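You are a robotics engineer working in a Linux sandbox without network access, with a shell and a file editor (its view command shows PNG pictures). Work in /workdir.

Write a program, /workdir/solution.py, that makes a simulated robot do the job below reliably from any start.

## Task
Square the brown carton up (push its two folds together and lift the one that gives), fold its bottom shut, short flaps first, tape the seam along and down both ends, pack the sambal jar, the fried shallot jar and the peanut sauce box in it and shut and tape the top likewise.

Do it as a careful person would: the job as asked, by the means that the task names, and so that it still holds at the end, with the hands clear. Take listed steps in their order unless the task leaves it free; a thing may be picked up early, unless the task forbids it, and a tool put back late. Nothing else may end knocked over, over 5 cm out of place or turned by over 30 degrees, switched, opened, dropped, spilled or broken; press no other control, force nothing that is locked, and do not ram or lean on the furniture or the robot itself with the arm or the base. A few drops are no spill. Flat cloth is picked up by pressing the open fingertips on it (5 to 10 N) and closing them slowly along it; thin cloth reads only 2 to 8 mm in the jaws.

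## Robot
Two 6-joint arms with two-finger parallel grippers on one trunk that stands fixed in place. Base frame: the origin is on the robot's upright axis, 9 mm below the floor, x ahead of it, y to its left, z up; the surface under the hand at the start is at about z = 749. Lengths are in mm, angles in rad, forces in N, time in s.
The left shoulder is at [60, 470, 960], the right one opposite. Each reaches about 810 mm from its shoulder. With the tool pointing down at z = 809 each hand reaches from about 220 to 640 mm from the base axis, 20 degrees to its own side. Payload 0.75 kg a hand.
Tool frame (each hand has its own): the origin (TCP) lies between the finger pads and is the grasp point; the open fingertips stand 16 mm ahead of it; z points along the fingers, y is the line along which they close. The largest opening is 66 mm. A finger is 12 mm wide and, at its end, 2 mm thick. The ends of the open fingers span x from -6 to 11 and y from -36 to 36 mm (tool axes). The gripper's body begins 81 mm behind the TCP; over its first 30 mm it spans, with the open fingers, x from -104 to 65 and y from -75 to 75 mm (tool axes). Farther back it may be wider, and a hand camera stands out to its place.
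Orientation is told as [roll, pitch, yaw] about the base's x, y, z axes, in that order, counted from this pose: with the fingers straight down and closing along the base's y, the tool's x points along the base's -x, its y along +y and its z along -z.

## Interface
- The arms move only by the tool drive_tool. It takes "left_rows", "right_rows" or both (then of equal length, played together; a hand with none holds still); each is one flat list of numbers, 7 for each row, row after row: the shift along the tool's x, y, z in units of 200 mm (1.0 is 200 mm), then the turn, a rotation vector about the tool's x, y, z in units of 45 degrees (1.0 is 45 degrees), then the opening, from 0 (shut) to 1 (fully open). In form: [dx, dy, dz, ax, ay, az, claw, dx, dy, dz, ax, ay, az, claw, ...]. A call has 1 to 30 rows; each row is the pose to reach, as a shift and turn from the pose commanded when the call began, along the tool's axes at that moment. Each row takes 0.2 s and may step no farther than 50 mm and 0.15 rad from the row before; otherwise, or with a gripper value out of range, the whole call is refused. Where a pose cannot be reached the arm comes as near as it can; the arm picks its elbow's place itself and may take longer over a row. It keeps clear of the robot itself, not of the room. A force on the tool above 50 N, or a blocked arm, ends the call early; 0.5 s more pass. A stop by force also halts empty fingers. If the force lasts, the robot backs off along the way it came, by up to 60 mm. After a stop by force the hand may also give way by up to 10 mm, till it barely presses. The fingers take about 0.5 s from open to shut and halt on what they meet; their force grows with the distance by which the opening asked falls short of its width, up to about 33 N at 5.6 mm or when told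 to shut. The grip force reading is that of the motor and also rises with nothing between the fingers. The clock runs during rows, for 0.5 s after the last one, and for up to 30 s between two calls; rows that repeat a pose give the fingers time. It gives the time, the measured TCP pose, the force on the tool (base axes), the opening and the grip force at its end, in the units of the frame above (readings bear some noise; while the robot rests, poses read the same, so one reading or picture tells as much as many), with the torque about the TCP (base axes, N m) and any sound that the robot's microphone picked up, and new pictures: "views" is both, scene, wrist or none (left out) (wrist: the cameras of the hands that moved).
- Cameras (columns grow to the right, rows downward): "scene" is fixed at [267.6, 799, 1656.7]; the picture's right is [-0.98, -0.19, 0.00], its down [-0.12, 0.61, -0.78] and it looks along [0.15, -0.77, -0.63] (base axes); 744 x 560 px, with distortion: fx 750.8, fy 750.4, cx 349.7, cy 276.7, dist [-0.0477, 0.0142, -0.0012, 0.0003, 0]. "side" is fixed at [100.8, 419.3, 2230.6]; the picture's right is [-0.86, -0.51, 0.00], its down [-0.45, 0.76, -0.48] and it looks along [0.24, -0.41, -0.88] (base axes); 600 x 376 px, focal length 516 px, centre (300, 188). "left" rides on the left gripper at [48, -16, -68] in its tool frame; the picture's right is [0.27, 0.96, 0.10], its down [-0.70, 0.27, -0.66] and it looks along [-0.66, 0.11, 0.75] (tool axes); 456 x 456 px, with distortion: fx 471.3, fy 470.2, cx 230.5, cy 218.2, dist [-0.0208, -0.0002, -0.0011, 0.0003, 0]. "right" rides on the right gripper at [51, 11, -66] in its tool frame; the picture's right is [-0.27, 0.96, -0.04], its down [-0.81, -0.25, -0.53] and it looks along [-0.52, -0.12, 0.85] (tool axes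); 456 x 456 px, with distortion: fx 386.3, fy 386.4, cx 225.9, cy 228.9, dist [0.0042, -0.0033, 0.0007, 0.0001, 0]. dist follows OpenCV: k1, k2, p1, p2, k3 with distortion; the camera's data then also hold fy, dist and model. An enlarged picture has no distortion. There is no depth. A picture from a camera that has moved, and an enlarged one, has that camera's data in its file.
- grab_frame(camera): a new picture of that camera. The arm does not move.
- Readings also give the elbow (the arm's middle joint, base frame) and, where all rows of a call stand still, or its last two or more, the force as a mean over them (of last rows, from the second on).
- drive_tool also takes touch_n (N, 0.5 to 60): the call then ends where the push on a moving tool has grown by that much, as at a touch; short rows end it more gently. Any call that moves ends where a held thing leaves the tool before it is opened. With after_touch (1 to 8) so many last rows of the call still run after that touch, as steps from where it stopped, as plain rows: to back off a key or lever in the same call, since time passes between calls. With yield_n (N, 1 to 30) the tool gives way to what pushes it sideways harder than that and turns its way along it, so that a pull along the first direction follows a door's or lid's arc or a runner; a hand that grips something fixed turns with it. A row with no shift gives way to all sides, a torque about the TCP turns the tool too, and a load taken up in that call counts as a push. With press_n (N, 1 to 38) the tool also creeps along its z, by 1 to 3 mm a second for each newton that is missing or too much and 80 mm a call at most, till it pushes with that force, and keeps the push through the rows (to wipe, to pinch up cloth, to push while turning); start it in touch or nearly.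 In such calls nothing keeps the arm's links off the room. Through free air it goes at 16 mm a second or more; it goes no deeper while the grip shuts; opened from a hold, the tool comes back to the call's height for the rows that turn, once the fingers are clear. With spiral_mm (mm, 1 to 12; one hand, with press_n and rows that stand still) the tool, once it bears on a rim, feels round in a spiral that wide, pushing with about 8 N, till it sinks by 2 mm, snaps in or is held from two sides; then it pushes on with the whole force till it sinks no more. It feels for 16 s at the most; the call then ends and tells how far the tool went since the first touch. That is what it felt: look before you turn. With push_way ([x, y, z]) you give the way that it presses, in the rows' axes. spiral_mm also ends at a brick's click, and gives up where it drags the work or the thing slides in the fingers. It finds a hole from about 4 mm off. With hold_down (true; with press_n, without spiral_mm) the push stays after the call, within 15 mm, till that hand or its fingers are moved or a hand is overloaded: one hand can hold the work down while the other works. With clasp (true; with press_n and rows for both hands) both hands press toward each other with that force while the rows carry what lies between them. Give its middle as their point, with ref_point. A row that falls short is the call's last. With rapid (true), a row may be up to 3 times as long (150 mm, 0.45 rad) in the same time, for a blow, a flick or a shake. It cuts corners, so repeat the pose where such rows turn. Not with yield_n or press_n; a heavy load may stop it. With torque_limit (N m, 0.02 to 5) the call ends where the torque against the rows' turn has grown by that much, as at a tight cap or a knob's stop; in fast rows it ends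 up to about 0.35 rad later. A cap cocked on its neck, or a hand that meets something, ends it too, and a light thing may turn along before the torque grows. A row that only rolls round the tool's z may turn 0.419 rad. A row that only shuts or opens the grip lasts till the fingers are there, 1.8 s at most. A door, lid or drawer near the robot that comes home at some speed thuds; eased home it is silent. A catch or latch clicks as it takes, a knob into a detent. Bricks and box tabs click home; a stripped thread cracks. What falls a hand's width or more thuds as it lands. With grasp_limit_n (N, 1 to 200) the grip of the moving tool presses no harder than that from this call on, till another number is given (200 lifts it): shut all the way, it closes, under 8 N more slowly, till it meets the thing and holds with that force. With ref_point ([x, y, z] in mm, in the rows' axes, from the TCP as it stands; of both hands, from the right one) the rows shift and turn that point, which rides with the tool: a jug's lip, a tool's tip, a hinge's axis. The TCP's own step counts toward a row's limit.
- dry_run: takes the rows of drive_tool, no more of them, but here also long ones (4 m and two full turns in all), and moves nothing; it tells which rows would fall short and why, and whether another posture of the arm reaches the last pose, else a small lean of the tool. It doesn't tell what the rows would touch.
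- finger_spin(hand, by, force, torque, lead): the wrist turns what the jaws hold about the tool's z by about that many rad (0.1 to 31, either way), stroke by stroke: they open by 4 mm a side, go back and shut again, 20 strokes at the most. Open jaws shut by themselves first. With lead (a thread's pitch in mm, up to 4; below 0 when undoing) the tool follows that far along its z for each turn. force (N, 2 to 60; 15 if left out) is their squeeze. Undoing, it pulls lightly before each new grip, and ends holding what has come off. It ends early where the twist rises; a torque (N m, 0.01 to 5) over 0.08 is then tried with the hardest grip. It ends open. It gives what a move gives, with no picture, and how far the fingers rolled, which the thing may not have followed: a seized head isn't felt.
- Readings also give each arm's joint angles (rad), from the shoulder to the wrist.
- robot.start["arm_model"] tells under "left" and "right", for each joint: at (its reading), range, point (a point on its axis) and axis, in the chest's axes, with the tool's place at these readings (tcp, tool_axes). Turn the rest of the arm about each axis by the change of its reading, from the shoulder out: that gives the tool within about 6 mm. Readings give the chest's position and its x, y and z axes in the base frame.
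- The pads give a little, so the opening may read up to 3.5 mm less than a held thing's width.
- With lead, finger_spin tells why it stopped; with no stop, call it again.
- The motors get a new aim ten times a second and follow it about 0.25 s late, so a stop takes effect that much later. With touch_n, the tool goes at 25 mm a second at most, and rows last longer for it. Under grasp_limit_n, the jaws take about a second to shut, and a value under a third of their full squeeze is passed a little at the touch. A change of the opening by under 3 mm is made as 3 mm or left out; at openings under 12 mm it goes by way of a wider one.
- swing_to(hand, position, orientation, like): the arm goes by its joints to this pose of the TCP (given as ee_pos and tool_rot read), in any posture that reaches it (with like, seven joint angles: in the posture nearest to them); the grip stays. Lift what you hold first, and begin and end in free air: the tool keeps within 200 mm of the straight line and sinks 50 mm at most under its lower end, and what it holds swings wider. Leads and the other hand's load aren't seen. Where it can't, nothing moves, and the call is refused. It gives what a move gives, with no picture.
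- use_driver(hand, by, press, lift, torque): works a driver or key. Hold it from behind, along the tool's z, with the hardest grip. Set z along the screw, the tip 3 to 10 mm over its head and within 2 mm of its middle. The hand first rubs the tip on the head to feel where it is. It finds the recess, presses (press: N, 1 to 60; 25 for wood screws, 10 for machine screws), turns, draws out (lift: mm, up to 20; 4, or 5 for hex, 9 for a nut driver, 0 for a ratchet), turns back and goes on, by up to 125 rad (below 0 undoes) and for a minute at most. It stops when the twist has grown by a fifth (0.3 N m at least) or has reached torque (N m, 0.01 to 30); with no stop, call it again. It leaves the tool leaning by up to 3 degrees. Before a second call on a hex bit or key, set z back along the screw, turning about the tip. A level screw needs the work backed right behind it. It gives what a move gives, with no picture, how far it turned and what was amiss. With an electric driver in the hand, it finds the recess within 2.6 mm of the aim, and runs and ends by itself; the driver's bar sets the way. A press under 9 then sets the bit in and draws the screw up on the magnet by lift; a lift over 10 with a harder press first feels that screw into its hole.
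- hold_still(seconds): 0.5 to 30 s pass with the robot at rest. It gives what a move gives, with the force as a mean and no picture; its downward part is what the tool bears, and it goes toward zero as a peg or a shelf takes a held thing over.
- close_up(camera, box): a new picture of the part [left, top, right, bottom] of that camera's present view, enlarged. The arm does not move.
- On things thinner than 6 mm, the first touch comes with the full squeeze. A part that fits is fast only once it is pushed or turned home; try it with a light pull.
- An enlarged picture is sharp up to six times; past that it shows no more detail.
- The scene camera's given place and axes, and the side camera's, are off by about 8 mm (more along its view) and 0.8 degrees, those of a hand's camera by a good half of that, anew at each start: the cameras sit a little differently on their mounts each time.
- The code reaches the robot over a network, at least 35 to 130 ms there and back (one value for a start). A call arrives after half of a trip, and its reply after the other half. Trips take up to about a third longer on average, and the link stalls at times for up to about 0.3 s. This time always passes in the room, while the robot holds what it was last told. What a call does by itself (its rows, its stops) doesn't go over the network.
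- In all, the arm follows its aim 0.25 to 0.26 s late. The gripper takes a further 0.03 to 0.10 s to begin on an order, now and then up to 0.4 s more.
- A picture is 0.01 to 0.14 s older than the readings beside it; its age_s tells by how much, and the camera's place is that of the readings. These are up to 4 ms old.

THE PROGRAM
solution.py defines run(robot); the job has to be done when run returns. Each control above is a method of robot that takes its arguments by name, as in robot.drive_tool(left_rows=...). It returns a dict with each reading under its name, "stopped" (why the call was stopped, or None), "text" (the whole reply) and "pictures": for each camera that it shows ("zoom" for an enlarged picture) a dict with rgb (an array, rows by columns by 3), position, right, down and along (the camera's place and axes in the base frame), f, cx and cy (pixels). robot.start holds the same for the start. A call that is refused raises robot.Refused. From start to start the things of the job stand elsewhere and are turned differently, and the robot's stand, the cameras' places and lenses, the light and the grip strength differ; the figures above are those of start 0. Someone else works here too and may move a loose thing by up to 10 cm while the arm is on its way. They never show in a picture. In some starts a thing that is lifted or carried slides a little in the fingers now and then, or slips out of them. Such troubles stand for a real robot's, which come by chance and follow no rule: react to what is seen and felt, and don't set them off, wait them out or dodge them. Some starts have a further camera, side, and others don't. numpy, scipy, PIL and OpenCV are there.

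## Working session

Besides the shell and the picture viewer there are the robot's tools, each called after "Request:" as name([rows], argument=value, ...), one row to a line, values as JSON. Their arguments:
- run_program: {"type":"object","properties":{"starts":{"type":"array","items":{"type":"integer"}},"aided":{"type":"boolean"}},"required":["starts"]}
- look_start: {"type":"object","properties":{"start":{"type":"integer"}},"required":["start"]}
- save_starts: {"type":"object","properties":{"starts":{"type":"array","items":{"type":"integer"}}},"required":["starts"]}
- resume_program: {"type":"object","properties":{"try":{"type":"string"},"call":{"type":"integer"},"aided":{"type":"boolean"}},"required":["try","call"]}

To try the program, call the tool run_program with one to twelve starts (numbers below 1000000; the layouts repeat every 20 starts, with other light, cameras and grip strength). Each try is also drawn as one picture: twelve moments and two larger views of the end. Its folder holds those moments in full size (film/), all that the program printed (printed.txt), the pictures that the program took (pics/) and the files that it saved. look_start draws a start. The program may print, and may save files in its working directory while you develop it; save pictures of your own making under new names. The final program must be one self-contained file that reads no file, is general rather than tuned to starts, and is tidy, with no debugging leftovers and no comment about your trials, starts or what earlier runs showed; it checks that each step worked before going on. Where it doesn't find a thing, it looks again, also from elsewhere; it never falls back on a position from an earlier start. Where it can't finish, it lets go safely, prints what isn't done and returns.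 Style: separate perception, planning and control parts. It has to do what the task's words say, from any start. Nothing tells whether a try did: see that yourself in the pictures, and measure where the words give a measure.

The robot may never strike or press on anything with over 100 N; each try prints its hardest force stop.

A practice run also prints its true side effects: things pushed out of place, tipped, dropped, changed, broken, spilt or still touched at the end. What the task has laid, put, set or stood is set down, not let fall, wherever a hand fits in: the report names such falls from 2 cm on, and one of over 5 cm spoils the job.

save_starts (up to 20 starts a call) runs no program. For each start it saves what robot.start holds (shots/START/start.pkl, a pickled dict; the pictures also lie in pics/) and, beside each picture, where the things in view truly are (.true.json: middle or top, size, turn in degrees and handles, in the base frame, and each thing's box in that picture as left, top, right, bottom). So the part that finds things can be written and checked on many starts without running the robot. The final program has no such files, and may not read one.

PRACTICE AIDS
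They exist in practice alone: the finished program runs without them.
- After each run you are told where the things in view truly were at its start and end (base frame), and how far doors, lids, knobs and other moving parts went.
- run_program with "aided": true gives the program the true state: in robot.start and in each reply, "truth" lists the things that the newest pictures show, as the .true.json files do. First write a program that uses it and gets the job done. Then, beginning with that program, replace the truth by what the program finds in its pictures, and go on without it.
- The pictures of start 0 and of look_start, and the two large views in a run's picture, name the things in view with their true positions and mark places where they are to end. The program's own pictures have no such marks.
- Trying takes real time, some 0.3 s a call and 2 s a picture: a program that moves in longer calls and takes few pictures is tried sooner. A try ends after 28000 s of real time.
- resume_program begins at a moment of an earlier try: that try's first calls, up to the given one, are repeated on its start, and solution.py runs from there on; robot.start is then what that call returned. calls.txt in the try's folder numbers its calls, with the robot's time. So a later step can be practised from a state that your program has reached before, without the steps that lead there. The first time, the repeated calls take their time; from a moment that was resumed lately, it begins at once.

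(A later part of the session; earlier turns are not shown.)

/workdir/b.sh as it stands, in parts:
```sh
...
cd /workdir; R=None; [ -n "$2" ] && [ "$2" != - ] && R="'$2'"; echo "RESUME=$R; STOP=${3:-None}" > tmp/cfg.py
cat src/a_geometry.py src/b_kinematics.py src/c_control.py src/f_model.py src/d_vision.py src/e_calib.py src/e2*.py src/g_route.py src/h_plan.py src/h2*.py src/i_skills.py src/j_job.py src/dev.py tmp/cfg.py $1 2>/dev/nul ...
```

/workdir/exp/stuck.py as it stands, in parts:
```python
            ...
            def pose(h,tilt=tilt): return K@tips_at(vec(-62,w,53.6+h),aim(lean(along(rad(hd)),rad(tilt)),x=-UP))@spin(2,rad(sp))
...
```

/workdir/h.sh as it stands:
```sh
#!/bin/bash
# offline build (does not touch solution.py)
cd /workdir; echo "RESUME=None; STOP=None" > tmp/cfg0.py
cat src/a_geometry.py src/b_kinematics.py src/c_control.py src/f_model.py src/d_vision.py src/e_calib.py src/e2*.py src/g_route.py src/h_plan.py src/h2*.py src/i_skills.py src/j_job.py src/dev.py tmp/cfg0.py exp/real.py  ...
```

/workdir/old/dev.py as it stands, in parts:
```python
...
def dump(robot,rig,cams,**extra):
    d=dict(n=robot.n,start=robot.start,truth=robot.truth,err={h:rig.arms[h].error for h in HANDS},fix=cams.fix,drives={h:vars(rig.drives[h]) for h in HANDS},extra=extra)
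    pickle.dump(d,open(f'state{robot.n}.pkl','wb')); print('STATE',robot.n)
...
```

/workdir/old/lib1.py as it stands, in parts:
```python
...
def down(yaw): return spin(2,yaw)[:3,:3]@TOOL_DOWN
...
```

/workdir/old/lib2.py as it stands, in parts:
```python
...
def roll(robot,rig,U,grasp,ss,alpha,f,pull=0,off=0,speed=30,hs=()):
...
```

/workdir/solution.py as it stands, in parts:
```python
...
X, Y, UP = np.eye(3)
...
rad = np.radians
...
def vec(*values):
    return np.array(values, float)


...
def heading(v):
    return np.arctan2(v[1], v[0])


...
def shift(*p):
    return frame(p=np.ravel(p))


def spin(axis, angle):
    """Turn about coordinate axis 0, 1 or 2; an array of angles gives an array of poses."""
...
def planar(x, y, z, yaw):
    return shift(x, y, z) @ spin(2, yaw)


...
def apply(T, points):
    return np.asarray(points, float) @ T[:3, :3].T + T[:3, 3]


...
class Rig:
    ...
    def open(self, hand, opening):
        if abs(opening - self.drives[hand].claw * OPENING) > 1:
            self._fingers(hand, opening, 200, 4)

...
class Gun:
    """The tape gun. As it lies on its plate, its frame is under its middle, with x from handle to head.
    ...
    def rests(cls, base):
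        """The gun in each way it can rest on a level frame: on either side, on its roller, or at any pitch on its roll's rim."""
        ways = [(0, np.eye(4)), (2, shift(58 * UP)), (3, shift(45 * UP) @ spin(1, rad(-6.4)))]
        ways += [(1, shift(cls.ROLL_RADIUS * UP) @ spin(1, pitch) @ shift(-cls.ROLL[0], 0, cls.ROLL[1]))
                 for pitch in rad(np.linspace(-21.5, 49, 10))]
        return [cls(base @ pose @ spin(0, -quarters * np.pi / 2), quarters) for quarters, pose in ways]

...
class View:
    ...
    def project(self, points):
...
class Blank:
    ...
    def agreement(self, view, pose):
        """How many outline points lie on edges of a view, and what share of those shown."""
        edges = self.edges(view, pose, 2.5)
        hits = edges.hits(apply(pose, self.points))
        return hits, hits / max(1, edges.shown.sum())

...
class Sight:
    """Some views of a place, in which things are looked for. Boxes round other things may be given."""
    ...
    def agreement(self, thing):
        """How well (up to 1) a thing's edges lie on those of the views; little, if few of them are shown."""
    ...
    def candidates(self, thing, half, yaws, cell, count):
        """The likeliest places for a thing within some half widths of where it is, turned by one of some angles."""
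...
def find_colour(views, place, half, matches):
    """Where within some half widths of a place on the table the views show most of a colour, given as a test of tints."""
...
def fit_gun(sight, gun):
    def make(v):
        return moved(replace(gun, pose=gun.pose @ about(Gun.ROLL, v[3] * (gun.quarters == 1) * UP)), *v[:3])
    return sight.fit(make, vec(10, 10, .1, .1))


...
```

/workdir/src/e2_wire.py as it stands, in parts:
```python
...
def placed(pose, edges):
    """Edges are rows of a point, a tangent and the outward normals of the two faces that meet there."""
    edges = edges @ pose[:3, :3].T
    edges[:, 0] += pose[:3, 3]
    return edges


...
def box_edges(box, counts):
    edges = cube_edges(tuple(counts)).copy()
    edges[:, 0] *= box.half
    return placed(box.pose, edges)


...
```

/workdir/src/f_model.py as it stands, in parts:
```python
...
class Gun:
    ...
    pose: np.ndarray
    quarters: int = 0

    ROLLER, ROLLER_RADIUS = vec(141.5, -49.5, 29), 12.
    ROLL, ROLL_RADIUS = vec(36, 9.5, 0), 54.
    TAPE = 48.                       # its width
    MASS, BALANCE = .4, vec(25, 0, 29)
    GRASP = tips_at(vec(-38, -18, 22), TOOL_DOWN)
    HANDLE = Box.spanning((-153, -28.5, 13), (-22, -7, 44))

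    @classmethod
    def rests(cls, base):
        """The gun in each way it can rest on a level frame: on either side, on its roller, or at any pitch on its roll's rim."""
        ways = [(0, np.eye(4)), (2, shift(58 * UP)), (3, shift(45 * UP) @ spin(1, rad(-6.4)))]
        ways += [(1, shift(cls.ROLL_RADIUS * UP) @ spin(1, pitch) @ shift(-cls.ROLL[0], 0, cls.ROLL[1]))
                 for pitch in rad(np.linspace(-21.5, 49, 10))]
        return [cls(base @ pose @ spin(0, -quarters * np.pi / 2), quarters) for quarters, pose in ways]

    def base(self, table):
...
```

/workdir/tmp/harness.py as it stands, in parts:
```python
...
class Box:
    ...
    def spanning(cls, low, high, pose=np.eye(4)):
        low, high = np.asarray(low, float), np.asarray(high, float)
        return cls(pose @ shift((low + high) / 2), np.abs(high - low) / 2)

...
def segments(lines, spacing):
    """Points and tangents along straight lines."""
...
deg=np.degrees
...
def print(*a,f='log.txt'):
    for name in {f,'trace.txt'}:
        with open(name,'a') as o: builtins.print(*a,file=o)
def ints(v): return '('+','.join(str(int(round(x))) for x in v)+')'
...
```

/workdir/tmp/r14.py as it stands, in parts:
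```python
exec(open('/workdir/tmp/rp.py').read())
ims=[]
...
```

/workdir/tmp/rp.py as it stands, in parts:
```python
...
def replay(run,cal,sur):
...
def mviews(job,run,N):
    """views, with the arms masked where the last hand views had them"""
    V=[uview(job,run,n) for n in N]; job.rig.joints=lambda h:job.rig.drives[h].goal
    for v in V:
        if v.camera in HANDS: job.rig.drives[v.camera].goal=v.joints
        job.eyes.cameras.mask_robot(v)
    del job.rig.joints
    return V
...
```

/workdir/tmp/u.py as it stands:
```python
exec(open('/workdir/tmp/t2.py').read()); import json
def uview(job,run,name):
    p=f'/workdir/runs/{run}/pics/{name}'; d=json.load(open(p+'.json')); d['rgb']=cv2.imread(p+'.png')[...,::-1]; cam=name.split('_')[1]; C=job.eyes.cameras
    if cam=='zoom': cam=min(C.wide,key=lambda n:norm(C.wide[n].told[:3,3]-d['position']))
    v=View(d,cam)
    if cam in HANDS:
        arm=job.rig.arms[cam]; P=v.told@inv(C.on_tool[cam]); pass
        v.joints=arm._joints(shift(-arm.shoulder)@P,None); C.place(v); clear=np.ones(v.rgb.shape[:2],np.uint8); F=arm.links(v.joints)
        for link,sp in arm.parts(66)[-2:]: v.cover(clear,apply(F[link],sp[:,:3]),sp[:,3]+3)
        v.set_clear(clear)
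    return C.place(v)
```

```bash
cd /workdir && sed -n 1003,1052p solution.py; sed -n 1205,1416p solution.py; ls runs/088_start148/pics | grep png | sort -n | head -40 | tr '\n' ' '
```

```text
class Plan:
    """A level grid of square cells, into which views are redrawn as seen from above."""

    def __init__(self, middle, half, cell):
        self.cell = cell
        xs, ys = (np.arange(-h, h, cell) for h in half)
        self.points = np.stack(np.broadcast_arrays(xs[None], ys[:, None], 0.), -1) + middle

    def draw(self, view, image):
        return sample(image, view.project(self.points))

    def edge_field(self, view, blur):
        soften = np.clip(.4 * self.cell / view.pixel_size(self.points.mean((0, 1))), .5, 4)
        return edge_directions(self.draw(view, view.tones(soften)), view.shows(self.points), blur / self.cell)

    def match(self, image, pattern, yaws, scales=(1.,)):
        """Best (score, pose, scale) of a pattern: a function of yaw that gives points and their weights."""
        best = (-np.inf, None, None)
        for yaw, scale in itertools.product(yaws, scales):
            points, weights = pattern(yaw)
            cells = np.round(points[:, :2] * scale / self.cell).astype(int)
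            half = np.abs(cells).max(0)
            kernel = np.zeros((2 * half[1] + 1, 2 * half[0] + 1, image.shape[2]), np.float32)
            np.add.at(kernel, (cells[:, 1] + half[1], cells[:, 0] + half[0]), weights)
            score = sum(cv2.filter2D(image[..., c], -1, kernel[..., c], borderType=cv2.BORDER_CONSTANT)
                        for c in range(image.shape[2]))
            row, column = np.unravel_index(score.argmax(), score.shape)
            if score[row, column] / len(points) > best[0]:
                best = (score[row, column] / len(points), planar(*self.points[row, column], yaw), scale)
        return best


def segments(lines, spacing):
    """Points and tangents along straight lines."""
    points, tangents = [], []
    for a, b in np.asarray(lines, float):
        count = max(1, int(norm(b - a) / spacing))
        points.append(a + (b - a) * ((np.arange(count) + .5) / count)[:, None])
        tangents.append(np.tile(unit(b - a), (count, 1)))
    return np.concatenate(points), np.concatenate(tangents)


def edge_pattern(points, tangents):
    def pattern(yaw):
        doubled = 2 * (np.arctan2(tangents[:, 1], tangents[:, 0]) + yaw + np.pi / 2)
        return apply(spin(2, yaw), points), np.c_[np.cos(doubled), np.sin(doubled)]
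    return pattern

    out, left, right = (spin(2, rad(np.arange(0, 360, 20) + turn))[:, :3, 0] for turn in (0, 10, -10))
    return placed(pose, np.concatenate([np.stack([z * UP + radius * out, 0 * out + UP, left, right], 1) for z in heights]))


class Wire:
    """Points on a thing's edges."""

    def __init__(self, thing):
        pose, self.solids = thing.pose, []
        if isinstance(thing, Carton):
            self.solids = thing.panels()
            parts = [box_edges(panel, (panel.half / 7).astype(int)) for panel in self.solids]
            for end, side in np.argwhere(np.abs(thing.flaps) < .4):      # an unbent crease hardly shows
                flap = 4 + 4 * end + side
                for part, sign in ((parts[side], 1), (parts[flap], -1)):
                    part[(sign * part[:, 2:] @ self.solids[flap].pose[:3, 2]).max(1) > .7, 2:] = 0
            for flap in (4 + FAR, 4 + NEAR) if thing.shut(UPPER) else ():  # the tape's edges show instead of the seam
                tip = self.solids[flap].pose[:3, 2]
                parts[flap][(parts[flap][:, 2:] @ tip).max(1) > .7, 0] -= Gun.TAPE / 2 * tip
        elif isinstance(thing, Gun):
            self.solids = [Box(pose @ shift(Gun.ROLL + 29 * UP), vec(45, 45, 23))]
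            parts = [ring_edges(pose, Gun.ROLL + 54 * UP, Gun.ROLL_RADIUS, 36),
                     ring_edges(pose @ shift(Gun.ROLL + 5 * UP) @ spin(1, np.pi), 0, Gun.ROLL_RADIUS, 36)[2:17],
                     ring_edges(pose, Gun.ROLL + 55 * UP, 37, 28),
                     ring_edges(pose, Gun.ROLLER + 26 * UP, Gun.ROLLER_RADIUS, 10),
                     placed(pose, box_edges(Gun.HANDLE, (14, 2, 2)))]
        elif thing.round:
            lid, height = thing.LID * thing.size[0] / 2, thing.size[2]
            parts = [ring_edges(pose, height * UP, lid, 32), ring_edges(pose, (height - 13.5) * UP, lid, 20, top=False)]
            if thing.fallen():
                parts += [flank_edges(pose, lid, height - vec(3, 6, 9, 12)),
                          flank_edges(pose, thing.size[0] / 2, height * np.linspace(.15, .55, 5))]
        else:
            parts = [box_edges(thing.box(), (10, 6, 4))]
        edges = np.concatenate(parts)
        self.points, self.tangents, self.faces = edges[:, 0], edges[:, 1], edges[:, 2:]

    def seen(self, view, others=()):
        """Which points neither the thing itself nor some other boxes hide."""
        facing = np.einsum("nfk,nk->nf", self.faces, unit(view.eye - self.points))
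        bend = norm(self.faces[:, 0] - self.faces[:, 1])
        seen = np.where((bend > .1) & (bend < .5), facing.prod(1) < 0, facing.max(1) > .1)
        for box in (*self.solids, *others):
            seen &= ~box.hides(self.points + .4 * self.faces.sum(1), view.eye)
        return seen


def moved(thing, x, y, yaw):
    return replace(thing, pose=shift(x, y, 0) @ about(thing.pose[:3, 3], yaw * UP) @ thing.pose)


def shows_turn(thing):
    return not isinstance(thing, Good) or not thing.round or thing.fallen()


class Sight:
    """Some views of a place, in which things are looked for. Boxes round other things may be given."""

    def __init__(self, views, place, others=()):
        self.views, self.others, self.fields = views, others, {}
        self.pixels = [norm(view.eye - place) / view.focal[0] for view in views]

    def _field(self, index, cell):
        if (index, cell) not in self.fields:
            view, scale = self.views[index], min(1, self.pixels[index] / cell)
            tones, room = (cv2.resize(image, None, fx=scale, fy=scale, interpolation=cv2.INTER_AREA)
                           for image in (view.tones(.5), np.float32(view.room > 1)))
            self.fields[index, cell] = edge_directions(tones, room > .99, .9), scale
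        return self.fields[index, cell]

    def _likeness(self, index, wire, cell, offsets, every=1):
        """For each offset of a wire, how much of it lies on edges of a view, at a coarseness (mm)."""
        view = self.views[index]
        seen = np.flatnonzero(wire.seen(view, self.others))[::every]
        if not len(seen):
            return np.zeros(len(offsets))
        x, y = view.outline(wire.points[seen], wire.tangents[seen])[1].T
        directions, scale = self._field(index, cell)
        found = sample(directions, (view.project(wire.points[seen] + offsets[:, None]) + .5) * scale - .5)
        return (found * np.c_[x * x - y * y, 2 * x * y]).sum((1, 2))

    def likeness(self, wire, cell):
        return sum(self._likeness(index, wire, cell, np.zeros((1, 3)))[0] for index in range(len(self.views)))

    def _shown(self, view, wire):
        return wire.seen(view, self.others) & view.shows(wire.points, 4)

    def fluting(self):
        """For each view, where it shows a fine pattern like that on the cut edge of corrugated board."""
        maps = []
        for view, pixel in zip(self.views, self.pixels):
            scale = min(1, pixel / 1.2)
            corners = cv2.cornerMinEigenVal(cv2.resize(view.tones(.5)[..., 0], None, fx=scale, fy=scale, interpolation=cv2.INTER_AREA), 5)
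            maps.append(cv2.resize(np.clip(10 * np.sqrt(np.abs(corners)) - .4, 0, 1), view.room.shape[::-1]))
        return maps

    def support(self, carton):
        """What speaks for a shape of the carton: its edges and its upper flaps' fluted rims, less a toll for all that should show."""
        wire = Wire(carton)
        rims = np.any([(flap.distance(wire.points) < .01) & ((wire.faces @ flap.pose[:3, 2]).max(1) > .9) for flap in wire.solids[4:8]], 0)
        total = self.likeness(wire, 2)
        for view, fluting in zip(self.views, self.fluting):
            total += (rims * sample(fluting, view.project(wire.points)) - .45) @ self._shown(view, wire)
        return total

    def agreement(self, thing):
        """How well (up to 1) a thing's edges lie on those of the views; little, if few of them are shown."""
        wire, total, shown = Wire(thing), 0, 0
        for index, view in enumerate(self.views):
            slack = np.array(list(itertools.product((-1.2, 0, 1.2), repeat=2))) @ view.pose[:3, :2].T
            total += self._likeness(index, wire, 1.2, slack).max()
            shown += self._shown(view, wire).sum()
        return total / max(shown, 24)

    def candidates(self, thing, half, yaws, cell, count):
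        """The likeliest places for a thing within some half widths of where it is, turned by one of some angles."""
        offsets = Plan(np.zeros(3), half, 1.5 * cell).points.reshape(-1, 3)
        wires = [Wire(moved(thing, 0, 0, yaw)) for yaw in yaws]
        scores = np.array([sum(self._likeness(index, wire, cell, offsets, 1 + len(wire.points) // 400)
                               for index in range(len(self.views))) for wire in wires])
        best, found = scores.max(0), []
        for _ in range(count):
            k = best.argmax()
            found.append(moved(thing, *offsets[k, :2], yaws[scores[:, k].argmax()]))
            best[norm(offsets - offsets[k]) < 5 * cell] = -np.inf
        return found

    def fit(self, make, doubt, reaches=(6, 4, 2.5, 2)):
        """The thing, made from unknowns with some doubt about zero, whose edges lie best on those of the views.

        Each view may be off by a little on its own.
        """
        count, scale = len(doubt), np.r_[doubt, [1.5] * 2 * len(self.views)]
        unknowns = 0 * scale

        def shifted(points, v):
            return [points + view.pose[:3, :2] @ step for view, step in zip(self.views, v[count:].reshape(-1, 2))]

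        def misses(v):
            each = zip(found, shifted(Wire(make(v[:count])).points, v), self.pixels)
            return np.concatenate([edges.misses(points) * min(1, pixel / .7) for edges, points, pixel in each])

        for reach in reaches:
            wire = Wire(make(unknowns[:count]))
            found = [Edges(view, points, wire.tangents, max(2, round(reach / pixel)), wire.seen(view, self.others))
                     for view, points, pixel in zip(self.views, shifted(wire.points, unknowns), self.pixels)]
            tight = np.r_[doubt, scale[count:] * min(1, (2.5 / reach) ** 3)]
            unknowns, _ = solve(misses, unknowns, tight, reach / 4, mean=0 * scale, rounds=1)
        return make(unknowns[:count])


def surest(sight, things, enough):
    """The thing that agrees best with the views, or None if it does not agree well enough."""
    score, thing = max(((sight.agreement(thing), thing) for thing in things), key=lambda pair: pair[0], default=(0, None))
    return thing if score > enough else None


def redness(views, jar):
    lid = apply(jar.pose, (jar.size[2] - 5) * UP)
    return np.median([sample(view.tones(2), view.project(lid))[1] for view in views if view.shows(lid)] or [0])


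def fit_good(sight, good, doubt=3.):
    """A good fitted to the views, with some doubt (mm) about its size."""
    def make(v):
        wider = good.size * [1, 1, 0] * v[3] / good.size[1]
        return replace(moved(good, v[0], v[1], v[2] * shows_turn(good)), size=good.size + wider + v[4] * UP)
    return sight.fit(make, vec(10, 10, .2, doubt, doubt), (4, 3, 2, 2))


def find_jars(views, place, half, fallen=None):
    """Jars within some half widths of a place on the table, the surest first.

    Given the agreement that a fallen one needs, those on their sides are found too.
    """
    sight, found = Sight(views, place), []
    for height in (70, 80, 75):
        jar = Good("jar", shift(place), vec(54, 54, height), True)
        found += [fit_good(sight, there) for there in sight.candidates(jar, half, [0], 2.6, 4)]
    for rough in sight.candidates(jar.toppled(), half, rad(np.arange(0, 360, 12)), 3, 6) if fallen else ():
        found.append(fit_good(sight, sight.candidates(rough, (24, 24), rad(np.arange(-20, 21, 4)), 1.6, 1)[0], 1.5))
    jars = []
    for score, jar in sorted(((sight.agreement(jar), jar) for jar in found), key=lambda pair: -pair[0]):
        if score > (fallen if jar.fallen() else .58) and all(gap(jar.box().pose, other.box().pose)[0] > 45 for other in jars):
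            jars.append(jar)
    return jars


def find_colour(views, place, half, matches):
    """Where within some half widths of a place on the table the views show most of a colour, given as a test of tints."""
    plan, amount = Plan(place + 25 * UP, half, 5.), 0
    for view in views:
        _, red, yellow = np.moveaxis(view.tones(1), -1, 0)
        mask = np.float32(matches(red, yellow) & (view.room > 0))
        amount = amount + np.sqrt(cv2.GaussianBlur(plan.draw(view, mask), (0, 0), 5))
    return plan.points.reshape(-1, 3)[np.argmax(amount)] - 25 * UP


def find_box(views, place, half):
    """The green box within some half widths of a place on the table, on whichever face it lies; or None."""
    place = find_colour(views, place, half, lambda red, yellow: (red < -.25) & (yellow > 0))
    sight, found = Sight(views, place), []
    for size in (vec(85, 50, 40), vec(85, 40, 50), vec(50, 40, 85)):
        for rough in sight.candidates(Good(BOX, shift(place), size, False), (36, 36), rad(np.arange(0, 180, 6)), 3, 2):
            for wider, higher in itertools.product((.94, 1, 1.06), (.95, 1.05)):
                sized = replace(rough, size=size * [wider, wider, higher])
                found.append(fit_good(sight, sight.candidates(sized, (12, 12), rad([-3, 0, 3]), 2, 1)[0]))
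        if surest(sight, found, .8):
            break
    return surest(sight, found, .6)

000_left.png 000_right.png 000_scene.png 000_side.png 006_scene.png 007_side.png 008_zoom.png 011_left.png 012_zoom.png 014_left.png 017_left.png 019_left.png 022_left.png 024_left.png 026_left.png 030_right.png 033_right.png 034_zoom.png 036_right.png 037_zoom.png 040_right.png 042_right.png 045_right.png 047_right.png 050_zoom.png 051_scene.png 052_side.png 055_left.png 059_left.png 061_left.png 063_left.png 067_right.png 070_right.png 073_right.png 081_left.png 101_left.png 126_right.png 152_left.png 168_left.png 169_zoom.png 
```

```bash
cd /workdir && cp -r src old/src_087; sed -n 2216,2316p solution.py; cat > tmp/g148.py <<'E'
exec(open('/workdir/tmp/rp.py').read())
run='088_start148'
job=replay(run,(6,50),None)
sc=job.scene
pickle.dump(1,open('/dev/null','wb'))
for N in (['825_right','826_zoom','827_zoom'],['829_right','830_zoom'],['832_right'],['835_right']):
    V=mviews(job,run,N)
    print(N,[v.camera for v in V])
    place=find_colour(V,vec(400,-520,sc.table),(250,250),lambda red,yellow: red>.4+np.maximum(yellow,.4))
    print(' colour',ints(place))
    sight=Sight(V,place); out=[]
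    for gun in Gun.rests(shift(place))[:3]:
        for rough in sight.candidates(gun,(170,170),rad(np.arange(0,360,5)),5,3):
            g=fit_gun(sight,sight.candidates(rough,(9,9),rad([-2,0,2]),2,1)[0])
            print('  ',g.quarters,ints(g.pose[:3,3]),round(deg(heading(g.pose[:,0]))),round(sight.agreement(g),2),[round(Sight([v],place).agreement(g),2) for v in V])
E
./h.sh; time python3 tmp/g148.py
```

```text
        self.last_carton, self.doubted = None, {}

    def rest(self, *hands):
        for hand in hands:
            travel(self.rig, hand, self.rig.arms[hand].joints(REST[hand]), self.scene.boxes())

    def _space(self, hand):
        return Space(self.rig, hand, self.scene.boxes(), opening=OPENING)

    def _view_from(self, hand, posture):
        """A list with the hand's view from a posture; empty if it does not get there."""
        try:
            travel(self.rig, hand, posture, self.scene.boxes())
        except Trouble:
            return []
        self.rig.open(hand, OPENING)
        return [self.cameras.take(hand)]

    def _look(self, hand, target, ray, distance):
        posture = viewpoint(self.cameras, self._space(hand), target, ray, distance)
        return [] if posture is None else self._view_from(hand, posture)

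    def _overview(self, target, radius):
        """Enlarged views from those fixed cameras that see a point."""
        return [self.cameras.enlarge(name, target, radius) for name in self.cameras.wide if self.cameras.would_show(name, target)]

    def _search(self, name, hand, place, find, views=()):
        """What a function finds in some views. While it finds nothing, a hand looks at a place from ever other sides."""
        outward = heading(place - self.rig.arms[hand].shoulder)
        found, looks = find(views) if views else None, []
        for turn, tilt, distance in ((0, 10, 480), (50, 35, 520), (-50, 35, 520), (0, 45, 600)):
            if found is None:
                looks += self._look(hand, place, lean(along(outward + rad(turn)), rad(tilt)), distance)
                views = looks[-2:] if len(looks) > 2 else looks[-1:] + self._overview(place, 260)
                found = find(views) if views else None
        require(found is not None, f"the {name} is not to be seen")
        return found

    # ---- At the start

    def _views_round(self, pose, seed):
        """Views of the flat carton by both hands from all round, and by the fixed cameras whenever the arms hide less of it."""
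        rig, cameras, middle = self.rig, self.cameras, pose[:3, 3]
        views, most = [], dict.fromkeys(cameras.wide, .4)
        for hand in HANDS:
            for posture in most_varied(viewpoints(cameras, self._space(hand), middle, seed), 7 + seed, rig.drives[hand].goal):
                views += self._view_from(hand, posture)
                for name in most:
                    share = cameras.would_show(name, apply(pose, BLANK.points), 12).mean()
                    if share > most[name] + .2:
                        views, most[name] = views + [cameras.enlarge(name, middle, 260)], share
            self.rest(hand)
        return views

    def calibrate(self):
        """Look at the flat carton till the cameras agree on it, and give those views. A fixed camera that does not is left unused."""
        cameras, scene = self.cameras, self.scene
        place, find = station(SQUARING, scene.table)[:3, 3] - 150 * Y, functools.partial(find_blank, table=scene.table)
        for seed in range(4):
            self.rest(*HANDS)
            pose = self._search("carton", "right", place, find, [] if seed % 2 else [cameras.take(name) for name in cameras.wide])
            place = pose[:3, 3]
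            self.rest("right")
            before, views, after = self._overview(place, 260), self._views_round(pose, seed), self._overview(place, 260)
            pose, good = calibrate(cameras, before + views + after, pose)
            count = collections.Counter(view.camera for view in good)
            unmoved = all((first in good) == (last in good) for first, last in zip(before, after))
            if unmoved and all(count[hand] >= 5 for hand in HANDS):
                cameras.keep(count)
                scene.table, scene.carton = pose[2, 3], Carton.lying(pose @ shift(-Blank.OFFSET * X), Blank.SKEW)
                self.last_carton = copy.deepcopy(scene.carton)
                return good
            cameras.uncalibrate()
        raise Trouble("the cameras do not agree on the flat carton")

    def survey(self):
        """Find the things, the table's edges and what else stands on it."""
        scene, around = self.scene, self.calibrate()
        views = [self.cameras.take(name) for name in self.cameras.wide]
        for hand in HANDS:
            for x, y, toward in SURVEY[hand]:
                views += self._look(hand, vec(x, y, scene.table), lean(along(rad(toward)), rad(18)), 540)
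            self.rest(hand)
        self.find_goods(views)
        self.find_gun(views)
        things = [scene.carton.base(scene.table), scene.gun.pose, *(good.pose for good in scene.goods.values())]
        scene.corner = find_table_corner(views, np.array(things)[:, :3, 3])
        known = [scene.carton.bounds(), *scene.gun.boxes(), *(good.box() for good in scene.goods.values())]
        scene.fixtures = find_fixtures(views + around, scene.corner, known)

    # ---- Finding things anew

    def _last_place(self, names):
        known = [self.scene.goods[name].pose[:3, 3] for name in names if name in self.scene.goods]
        return np.mean(known, 0) if known else vec(*GOODS_AREA[0], self.scene.table)

    def find_goods(self, views=()):
        """Find the goods that are not packed yet."""
        if BOX not in self.scene.packed:
            self.find_box(views)
        jars = [name for name in JARS if name not in self.scene.packed]
[('008_zoom', 'side', True, [222.0, 0.99]), ('011_left', 'left', True, [190.0, 0.84]), ('012_zoom', 'side', True, [223.0, 0.99]), ('014_left', 'left', True, [222.0, 0.99]), ('017_left', 'left', True, [210.0, 1.0]), ('019_left', 'left', True, [194.0, 0.99]), ('022_left', 'left', True, [174.0, 0.91]), ('024_left', 'left', True, [203.0, 0.94]), ('026_left', 'left', True, [189.0, 0.91]), ('030_right', 'right', True, [191.0, 0.99]), ('033_right', 'right', True, [162.0, 1.0]), ('034_zoom', 'scene', True, [171.0, 0.76]), ('036_right', 'right', True, [204.0, 1.0]), ('037_zoom', 'scene', True, [223.0, 0.99]), ('040_right', 'right', True, [195.0, 0.99]), ('042_right', 'right', True, [147.0, 1.0]), ('045_right', 'right', True, [137.0, 0.93]), ('047_right', 'right', True, [173.0, 0.97]), ('050_zoom', 'side', True, [223.0, 0.99])]
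['825_right', '826_zoom', '827_zoom'] ['right', 'scene', 'side']
 colour (210,-515,747)
   0 (332,-498,747) 0 0.31 [np.float64(0.32), np.float64(0.27), np.float64(0.35)]
   0 (374,-446,747) -137 0.21 [np.float64(0.2), np.float64(0.2), np.float64(0.22)]
   0 (370,-526,747) 77 0.28 [np.float64(0.32), np.float64(0.22), np.float64(0.3)]
   2 (332,-492,805) 19 0.58 [np.float64(0.7), np.float64(0.51), np.float64(0.57)]
   2 (315,-499,805) 19 0.47 [np.float64(0.56), np.float64(0.49), np.float64(0.4)]
   2 (339,-470,805) 28 0.33 [np.float64(0.33), np.float64(0.3), np.float64(0.36)]
   3 (370,-483,792) -153 0.3 [np.float64(0.27), np.float64(0.32), np.float64(0.3)]
   3 (352,-488,792) -152 0.32 [np.float64(0.29), np.float64(0.29), np.float64(0.35)]
   3 (318,-508,792) -148 0.28 [np.float64(0.24), np.float64(0.29), np.float64(0.29)]
['829_right', '830_zoom'] ['right', 'side']
 colour (205,-515,747)
   0 (333,-498,747) -2 0.32 [np.float64(0.3), np.float64(0.34)]
   0 (364,-454,747) -142 0.19 [np.float64(0.15), np.float64(0.24)]
   0 (320,-491,747) 8 0.23 [np.float64(0.23), np.float64(0.23)]
   2 (332,-492,805) 18 0.53 [np.float64(0.41), np.float64(0.65)]
   2 (315,-499,805) 23 0.39 [np.float64(0.53), np.float64(0.26)]
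   2 (341,-476,805) 28 0.34 [np.float64(0.31), np.float64(0.36)]
   3 (308,-456,792) 20 0.34 [np.float64(0.33), np.float64(0.35)]
   3 (345,-472,792) -143 0.23 [np.float64(0.16), np.float64(0.27)]
   3 (366,-455,792) -142 0.24 [np.float64(0.22), np.float64(0.24)]
['832_right'] ['right']
 colour (215,-505,747)
   0 (331,-484,747) 4 0.31 [np.float64(0.31)]
   0 (259,-498,747) -155 0.34 [np.float64(0.34)]
   0 (251,-513,747) -147 0.3 [np.float64(0.3)]
   2 (334,-491,805) 15 0.63 [np.float64(0.63)]
   2 (341,-459,805) 28 0.48 [np.float64(0.48)]
   2 (372,-419,805) 40 0.32 [np.float64(0.32)]
   3 (291,-512,792) -152 0.33 [np.float64(0.33)]
   3 (366,-470,792) -153 0.28 [np.float64(0.28)]
   3 (339,-484,792) -153 0.28 [np.float64(0.28)]
['835_right'] ['right']
 colour (150,-770,747)
   0 (254,-612,747) 88 0.14 [np.float64(0.14)]
   0 (261,-632,747) 98 0.1 [np.float64(0.1)]
   0 (295,-641,747) 89 0.08 [np.float64(0.08)]
   2 (286,-610,805) 89 0.14 [np.float64(0.14)]
   2 (274,-637,805) 93 0.14 [np.float64(0.14)]
   2 (311,-631,805) 86 0.09 [np.float64(0.09)]
   3 (266,-633,792) 98 0.16 [np.float64(0.16)]
   3 (294,-634,792) 82 0.17 [np.float64(0.17)]
   3 (295,-654,792) 78 0.16 [np.float64(0.16)]
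real	0m33.579s
user	0m35.667s
sys	0m0.673s
```

```bash
cd /workdir && sed -n 1175,1207p solution.py; sed -n 824,888p solution.py | grep -n "def \|\"\"\""; grep -ln "find_fallen_gun" tmp/*.py exp/*.py; grep -l "tape its.*left the tool\|gun slipped\|gun is not" runs/0[78]*/printed.txt; cat > tmp/g148b.py <<'E'
exec(open('/workdir/tmp/rp.py').read())
from scipy.optimize import least_squares
run='088_start148'
job=replay(run,(6,50),None); sc=job.scene
V=mviews(job,run,['825_right','826_zoom','827_zoom'])
g=Gun(planar(332,-492,sc.table,rad(19))@shift(58*UP)@spin(0,-np.pi),2)
for N,pts in ((['825_right'],[(217,73),(178,118),(259,194),(371,197),(375,181),(332,160)]),(['829_right'],[(295,124),(245,137),(255,224),(310,256),(320,251),(311,220)]),(['832_right'],[(197,112),(166,146),(232,219),(335,243),(341,229),(302,203)])):
    v=mviews(job,run,N)[0]; h=fit_gun(Sight([v],g.pose[:3,3]),g)
    print(N,ints(h.pose[:3,3]),deg(heading(h.pose[:,0])),[np.round(least_squares(lambda p:v.project(apply(h.pose,vec(*p,0)))-np.array(q)*456/450,[0,0]).x,1).tolist() for q in pts])
E
python3 tmp/g148b.py | tail -3
```

```text
def placed(pose, edges):
    """Edges are rows of a point, a tangent and the outward normals of the two faces that meet there."""
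    edges = edges @ pose[:3, :3].T
    edges[:, 0] += pose[:3, 3]
    return edges


@functools.cache
def cube_edges(counts):
    axes, rows = np.eye(3), []
    for i, a, b in itertools.product(range(3), (-1, 1), (-1, 1)):
        first, second = a * axes[i - 1], b * axes[i - 2]
        rows += [[first + second + t * axes[i], axes[i], first, second] for t in np.linspace(-1, 1, 2 * counts[i] + 1)[1::2]]
    return np.array(rows)


def box_edges(box, counts):
    edges = cube_edges(tuple(counts)).copy()
    edges[:, 0] *= box.half
    return placed(box.pose, edges)


def ring_edges(pose, centre, radius, count, top=True):
    """The rim of an upright cylinder's top, or else of its foot."""
    out = spin(2, np.arange(count) * 2 * np.pi / count)[:, :3, 0]
    return placed(pose, np.stack([centre + radius * out, np.cross(UP, out), out, 0 * out + UP if top else out], 1))


def flank_edges(pose, radius, heights):
    """Lines up a cylinder's side, of which those on its outline show."""
    out, left, right = (spin(2, rad(np.arange(0, 360, 20) + turn))[:, :3, 0] for turn in (0, 10, -10))
    return placed(pose, np.concatenate([np.stack([z * UP + radius * out, 0 * out + UP, left, right], 1) for z in heights]))

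2:    """A picture with its camera's lens and pose, and a mask of what the robot leaves clear."""
4:    def __init__(self, picture, camera, joints=None):
14:    def set_clear(self, clear):
18:    def eye(self):
21:    def depth(self, points):
24:    def pixel_size(self, points):
27:    def project(self, points):
36:    def rays(self, pixels):
41:    def on_level(self, pixels, z):
45:    def shows(self, points, margin=2.):
48:    def outline(self, points, tangents):
49:        """Pixels of edge points, and unit normals of the edges there."""
53:    def tones(self, soften, dark=25):
54:        """The picture in logarithmic brightness and tints, in which light and shade differ little."""
57:    def cover(self, mask, centres, radii):
58:        """Blank in a mask the hull of some spheres."""
tmp/harness.py
runs/074_start106/printed.txt
runs/074_start108/printed.txt
runs/074_start110/printed.txt
runs/087_start139/printed.txt
runs/088_start148/printed.txt
['825_right'] (331,-493,805) 19.274118014237246 [[-38.8, -32.9], [-39.5, 19.8], [64.0, 23.6], [148.8, -45.9], [140.2, -59.4], [94.1, -45.9]]
['829_right'] (333,-494,805) 20.392288158228073 [[-42.4, -32.1], [-44.7, 21.8], [65.1, 23.4], [145.4, -43.6], [143.1, -57.9], [87.7, -46.5]]
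['832_right'] (333,-493,805) 16.971662825743724 [[-42.7, -33.2], [-39.6, 20.3], [63.4, 24.2], [145.2, -48.4], [134.7, -63.8], [90.0, -50.9]]
```

```bash
cd /workdir && cat tmp/ed.py | head -20; python3 - <<'E'
def sub(path,a,b):
    s=open(path).read(); assert s.count(a)==1,(path,s.count(a)); open(path,'w').write(s.replace(a,b))
sub('src/f_model.py','''    HANDLE = Box.spanning((-153, -28.5, 13), (-22, -7, 44))
''','''    HANDLE = Box.spanning((-153, -28.5, 13), (-22, -7, 44))
    PLATE = np.array([(-41, -33, 0), (91, -47, 0), (140, -59, 0), (147, -45, 0), (64, 24, 0), (-41, 21, 0)])
''')
sub('src/e2_wire.py','''def flank_edges(pose, radius, heights):''','''def sole_edges(pose, corners):
    """The outline of a face that looks down."""
    points, tangents = segments(np.stack([corners, np.roll(corners, 1, 0)], 1), 9)
    return placed(pose, np.stack([points, tangents, 0 * points - UP, 0 * points - UP], 1))


def flank_edges(pose, radius, heights):''')
sub('src/e2_wire.py','''                     placed(pose, box_edges(Gun.HANDLE, (14, 2, 2)))]''','''                     placed(pose, box_edges(Gun.HANDLE, (14, 2, 2))),
                     sole_edges(pose, Gun.PLATE)]''')
E
./h.sh; ls shots | tr '\n' ' '; for r in 088_start148 087_start139; do ls runs/$r/pics | grep png | sort -n | awk -F_ '$1>438 && $1<520' | tr '\n' ' '; echo; done; grep -c "" runs/085*/printed.txt; grep -H "left the tool\|gun slipped" runs/08[0-6]*/printed.txt runs/074*/printed.txt | grep -i "tape\|gun" | cut -c1-150
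```

```text
def sub(p,a,b,n=1):
    p='/workdir/src/'+p+'.py' if '/' not in p else p; s=open(p).read(); assert s.count(a)>=1,(p,a); open(p,'w').write(s.replace(a,b) if n==0 else s.replace(a,b,n))
def cut(p,a,b,new):
    p='/workdir/src/'+p+'.py'; s=open(p).read(); i=s.index(a); j=s.index(b,i) if b else len(s); open(p,'w').write(s[:i]+new+s[j:])
0 1 10 11 12 122 126 13 131 14 148 15 16 17 18 19 2 3 4 5 6 7 8 9 441_left.png 444_right.png 445_zoom.png 446_zoom.png 448_left.png 449_zoom.png 450_zoom.png 452_left.png 453_zoom.png 454_zoom.png 457_right.png 458_zoom.png 459_zoom.png 461_left.png 464_right.png 465_zoom.png 466_zoom.png 479_right.png 480_zoom.png 481_zoom.png 494_right.png 495_zoom.png 496_zoom.png 502_left.png 503_right.png 504_zoom.png 505_zoom.png 517_left.png 
444_left.png 447_right.png 448_zoom.png 451_left.png 452_zoom.png 453_zoom.png 455_left.png 456_zoom.png 458_right.png 459_zoom.png 460_zoom.png 462_left.png 464_right.png 465_zoom.png 466_zoom.png 469_right.png 478_right.png 479_zoom.png 485_left.png 486_right.png 487_zoom.png 488_zoom.png 499_left.png 503_right.png 504_zoom.png 508_left.png 509_right.png 510_zoom.png 511_zoom.png 
runs/085_start100/printed.txt:0
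runs/085_start112/printed.txt:0
runs/085_start113/printed.txt:0
runs/085_start114/printed.txt:0
runs/085_start117/printed.txt:0
runs/085_start121/printed.txt:0
runs/085_start122/printed.txt:0
runs/085_start126/printed.txt:0
runs/085_start131/printed.txt:0
runs/085_start19/printed.txt:0
runs/074_start106/printed.txt:Trying to tape its top: stopped (right hand): the held thing left the tool; the commanded pose is now the measured one
runs/074_start108/printed.txt:Trying to tape its bottom: stopped in row 27 (right hand): the held thing left the tool; the commanded pose is now the m
runs/074_start110/printed.txt:Trying to tape its bottom: stopped in row 13 (right hand): the held thing left the tool; the commanded pose is now the m
```

Request:
save_starts(starts=[139,106,108,110])

```text
shots/139: start.pkl, pics/000_scene.true.json, pics/000_right.true.json, pics/000_left.true.json, pics/000_side.true.json
shots/106: start.pkl, pics/000_scene.true.json, pics/000_right.true.json, pics/000_left.true.json, pics/000_side.true.json
shots/108: start.pkl, pics/000_scene.true.json, pics/000_right.true.json, pics/000_left.true.json, pics/000_side.true.json
shots/110: start.pkl, pics/000_scene.true.json, pics/000_right.true.json, pics/000_left.true.json, pics/000_side.true.json
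```

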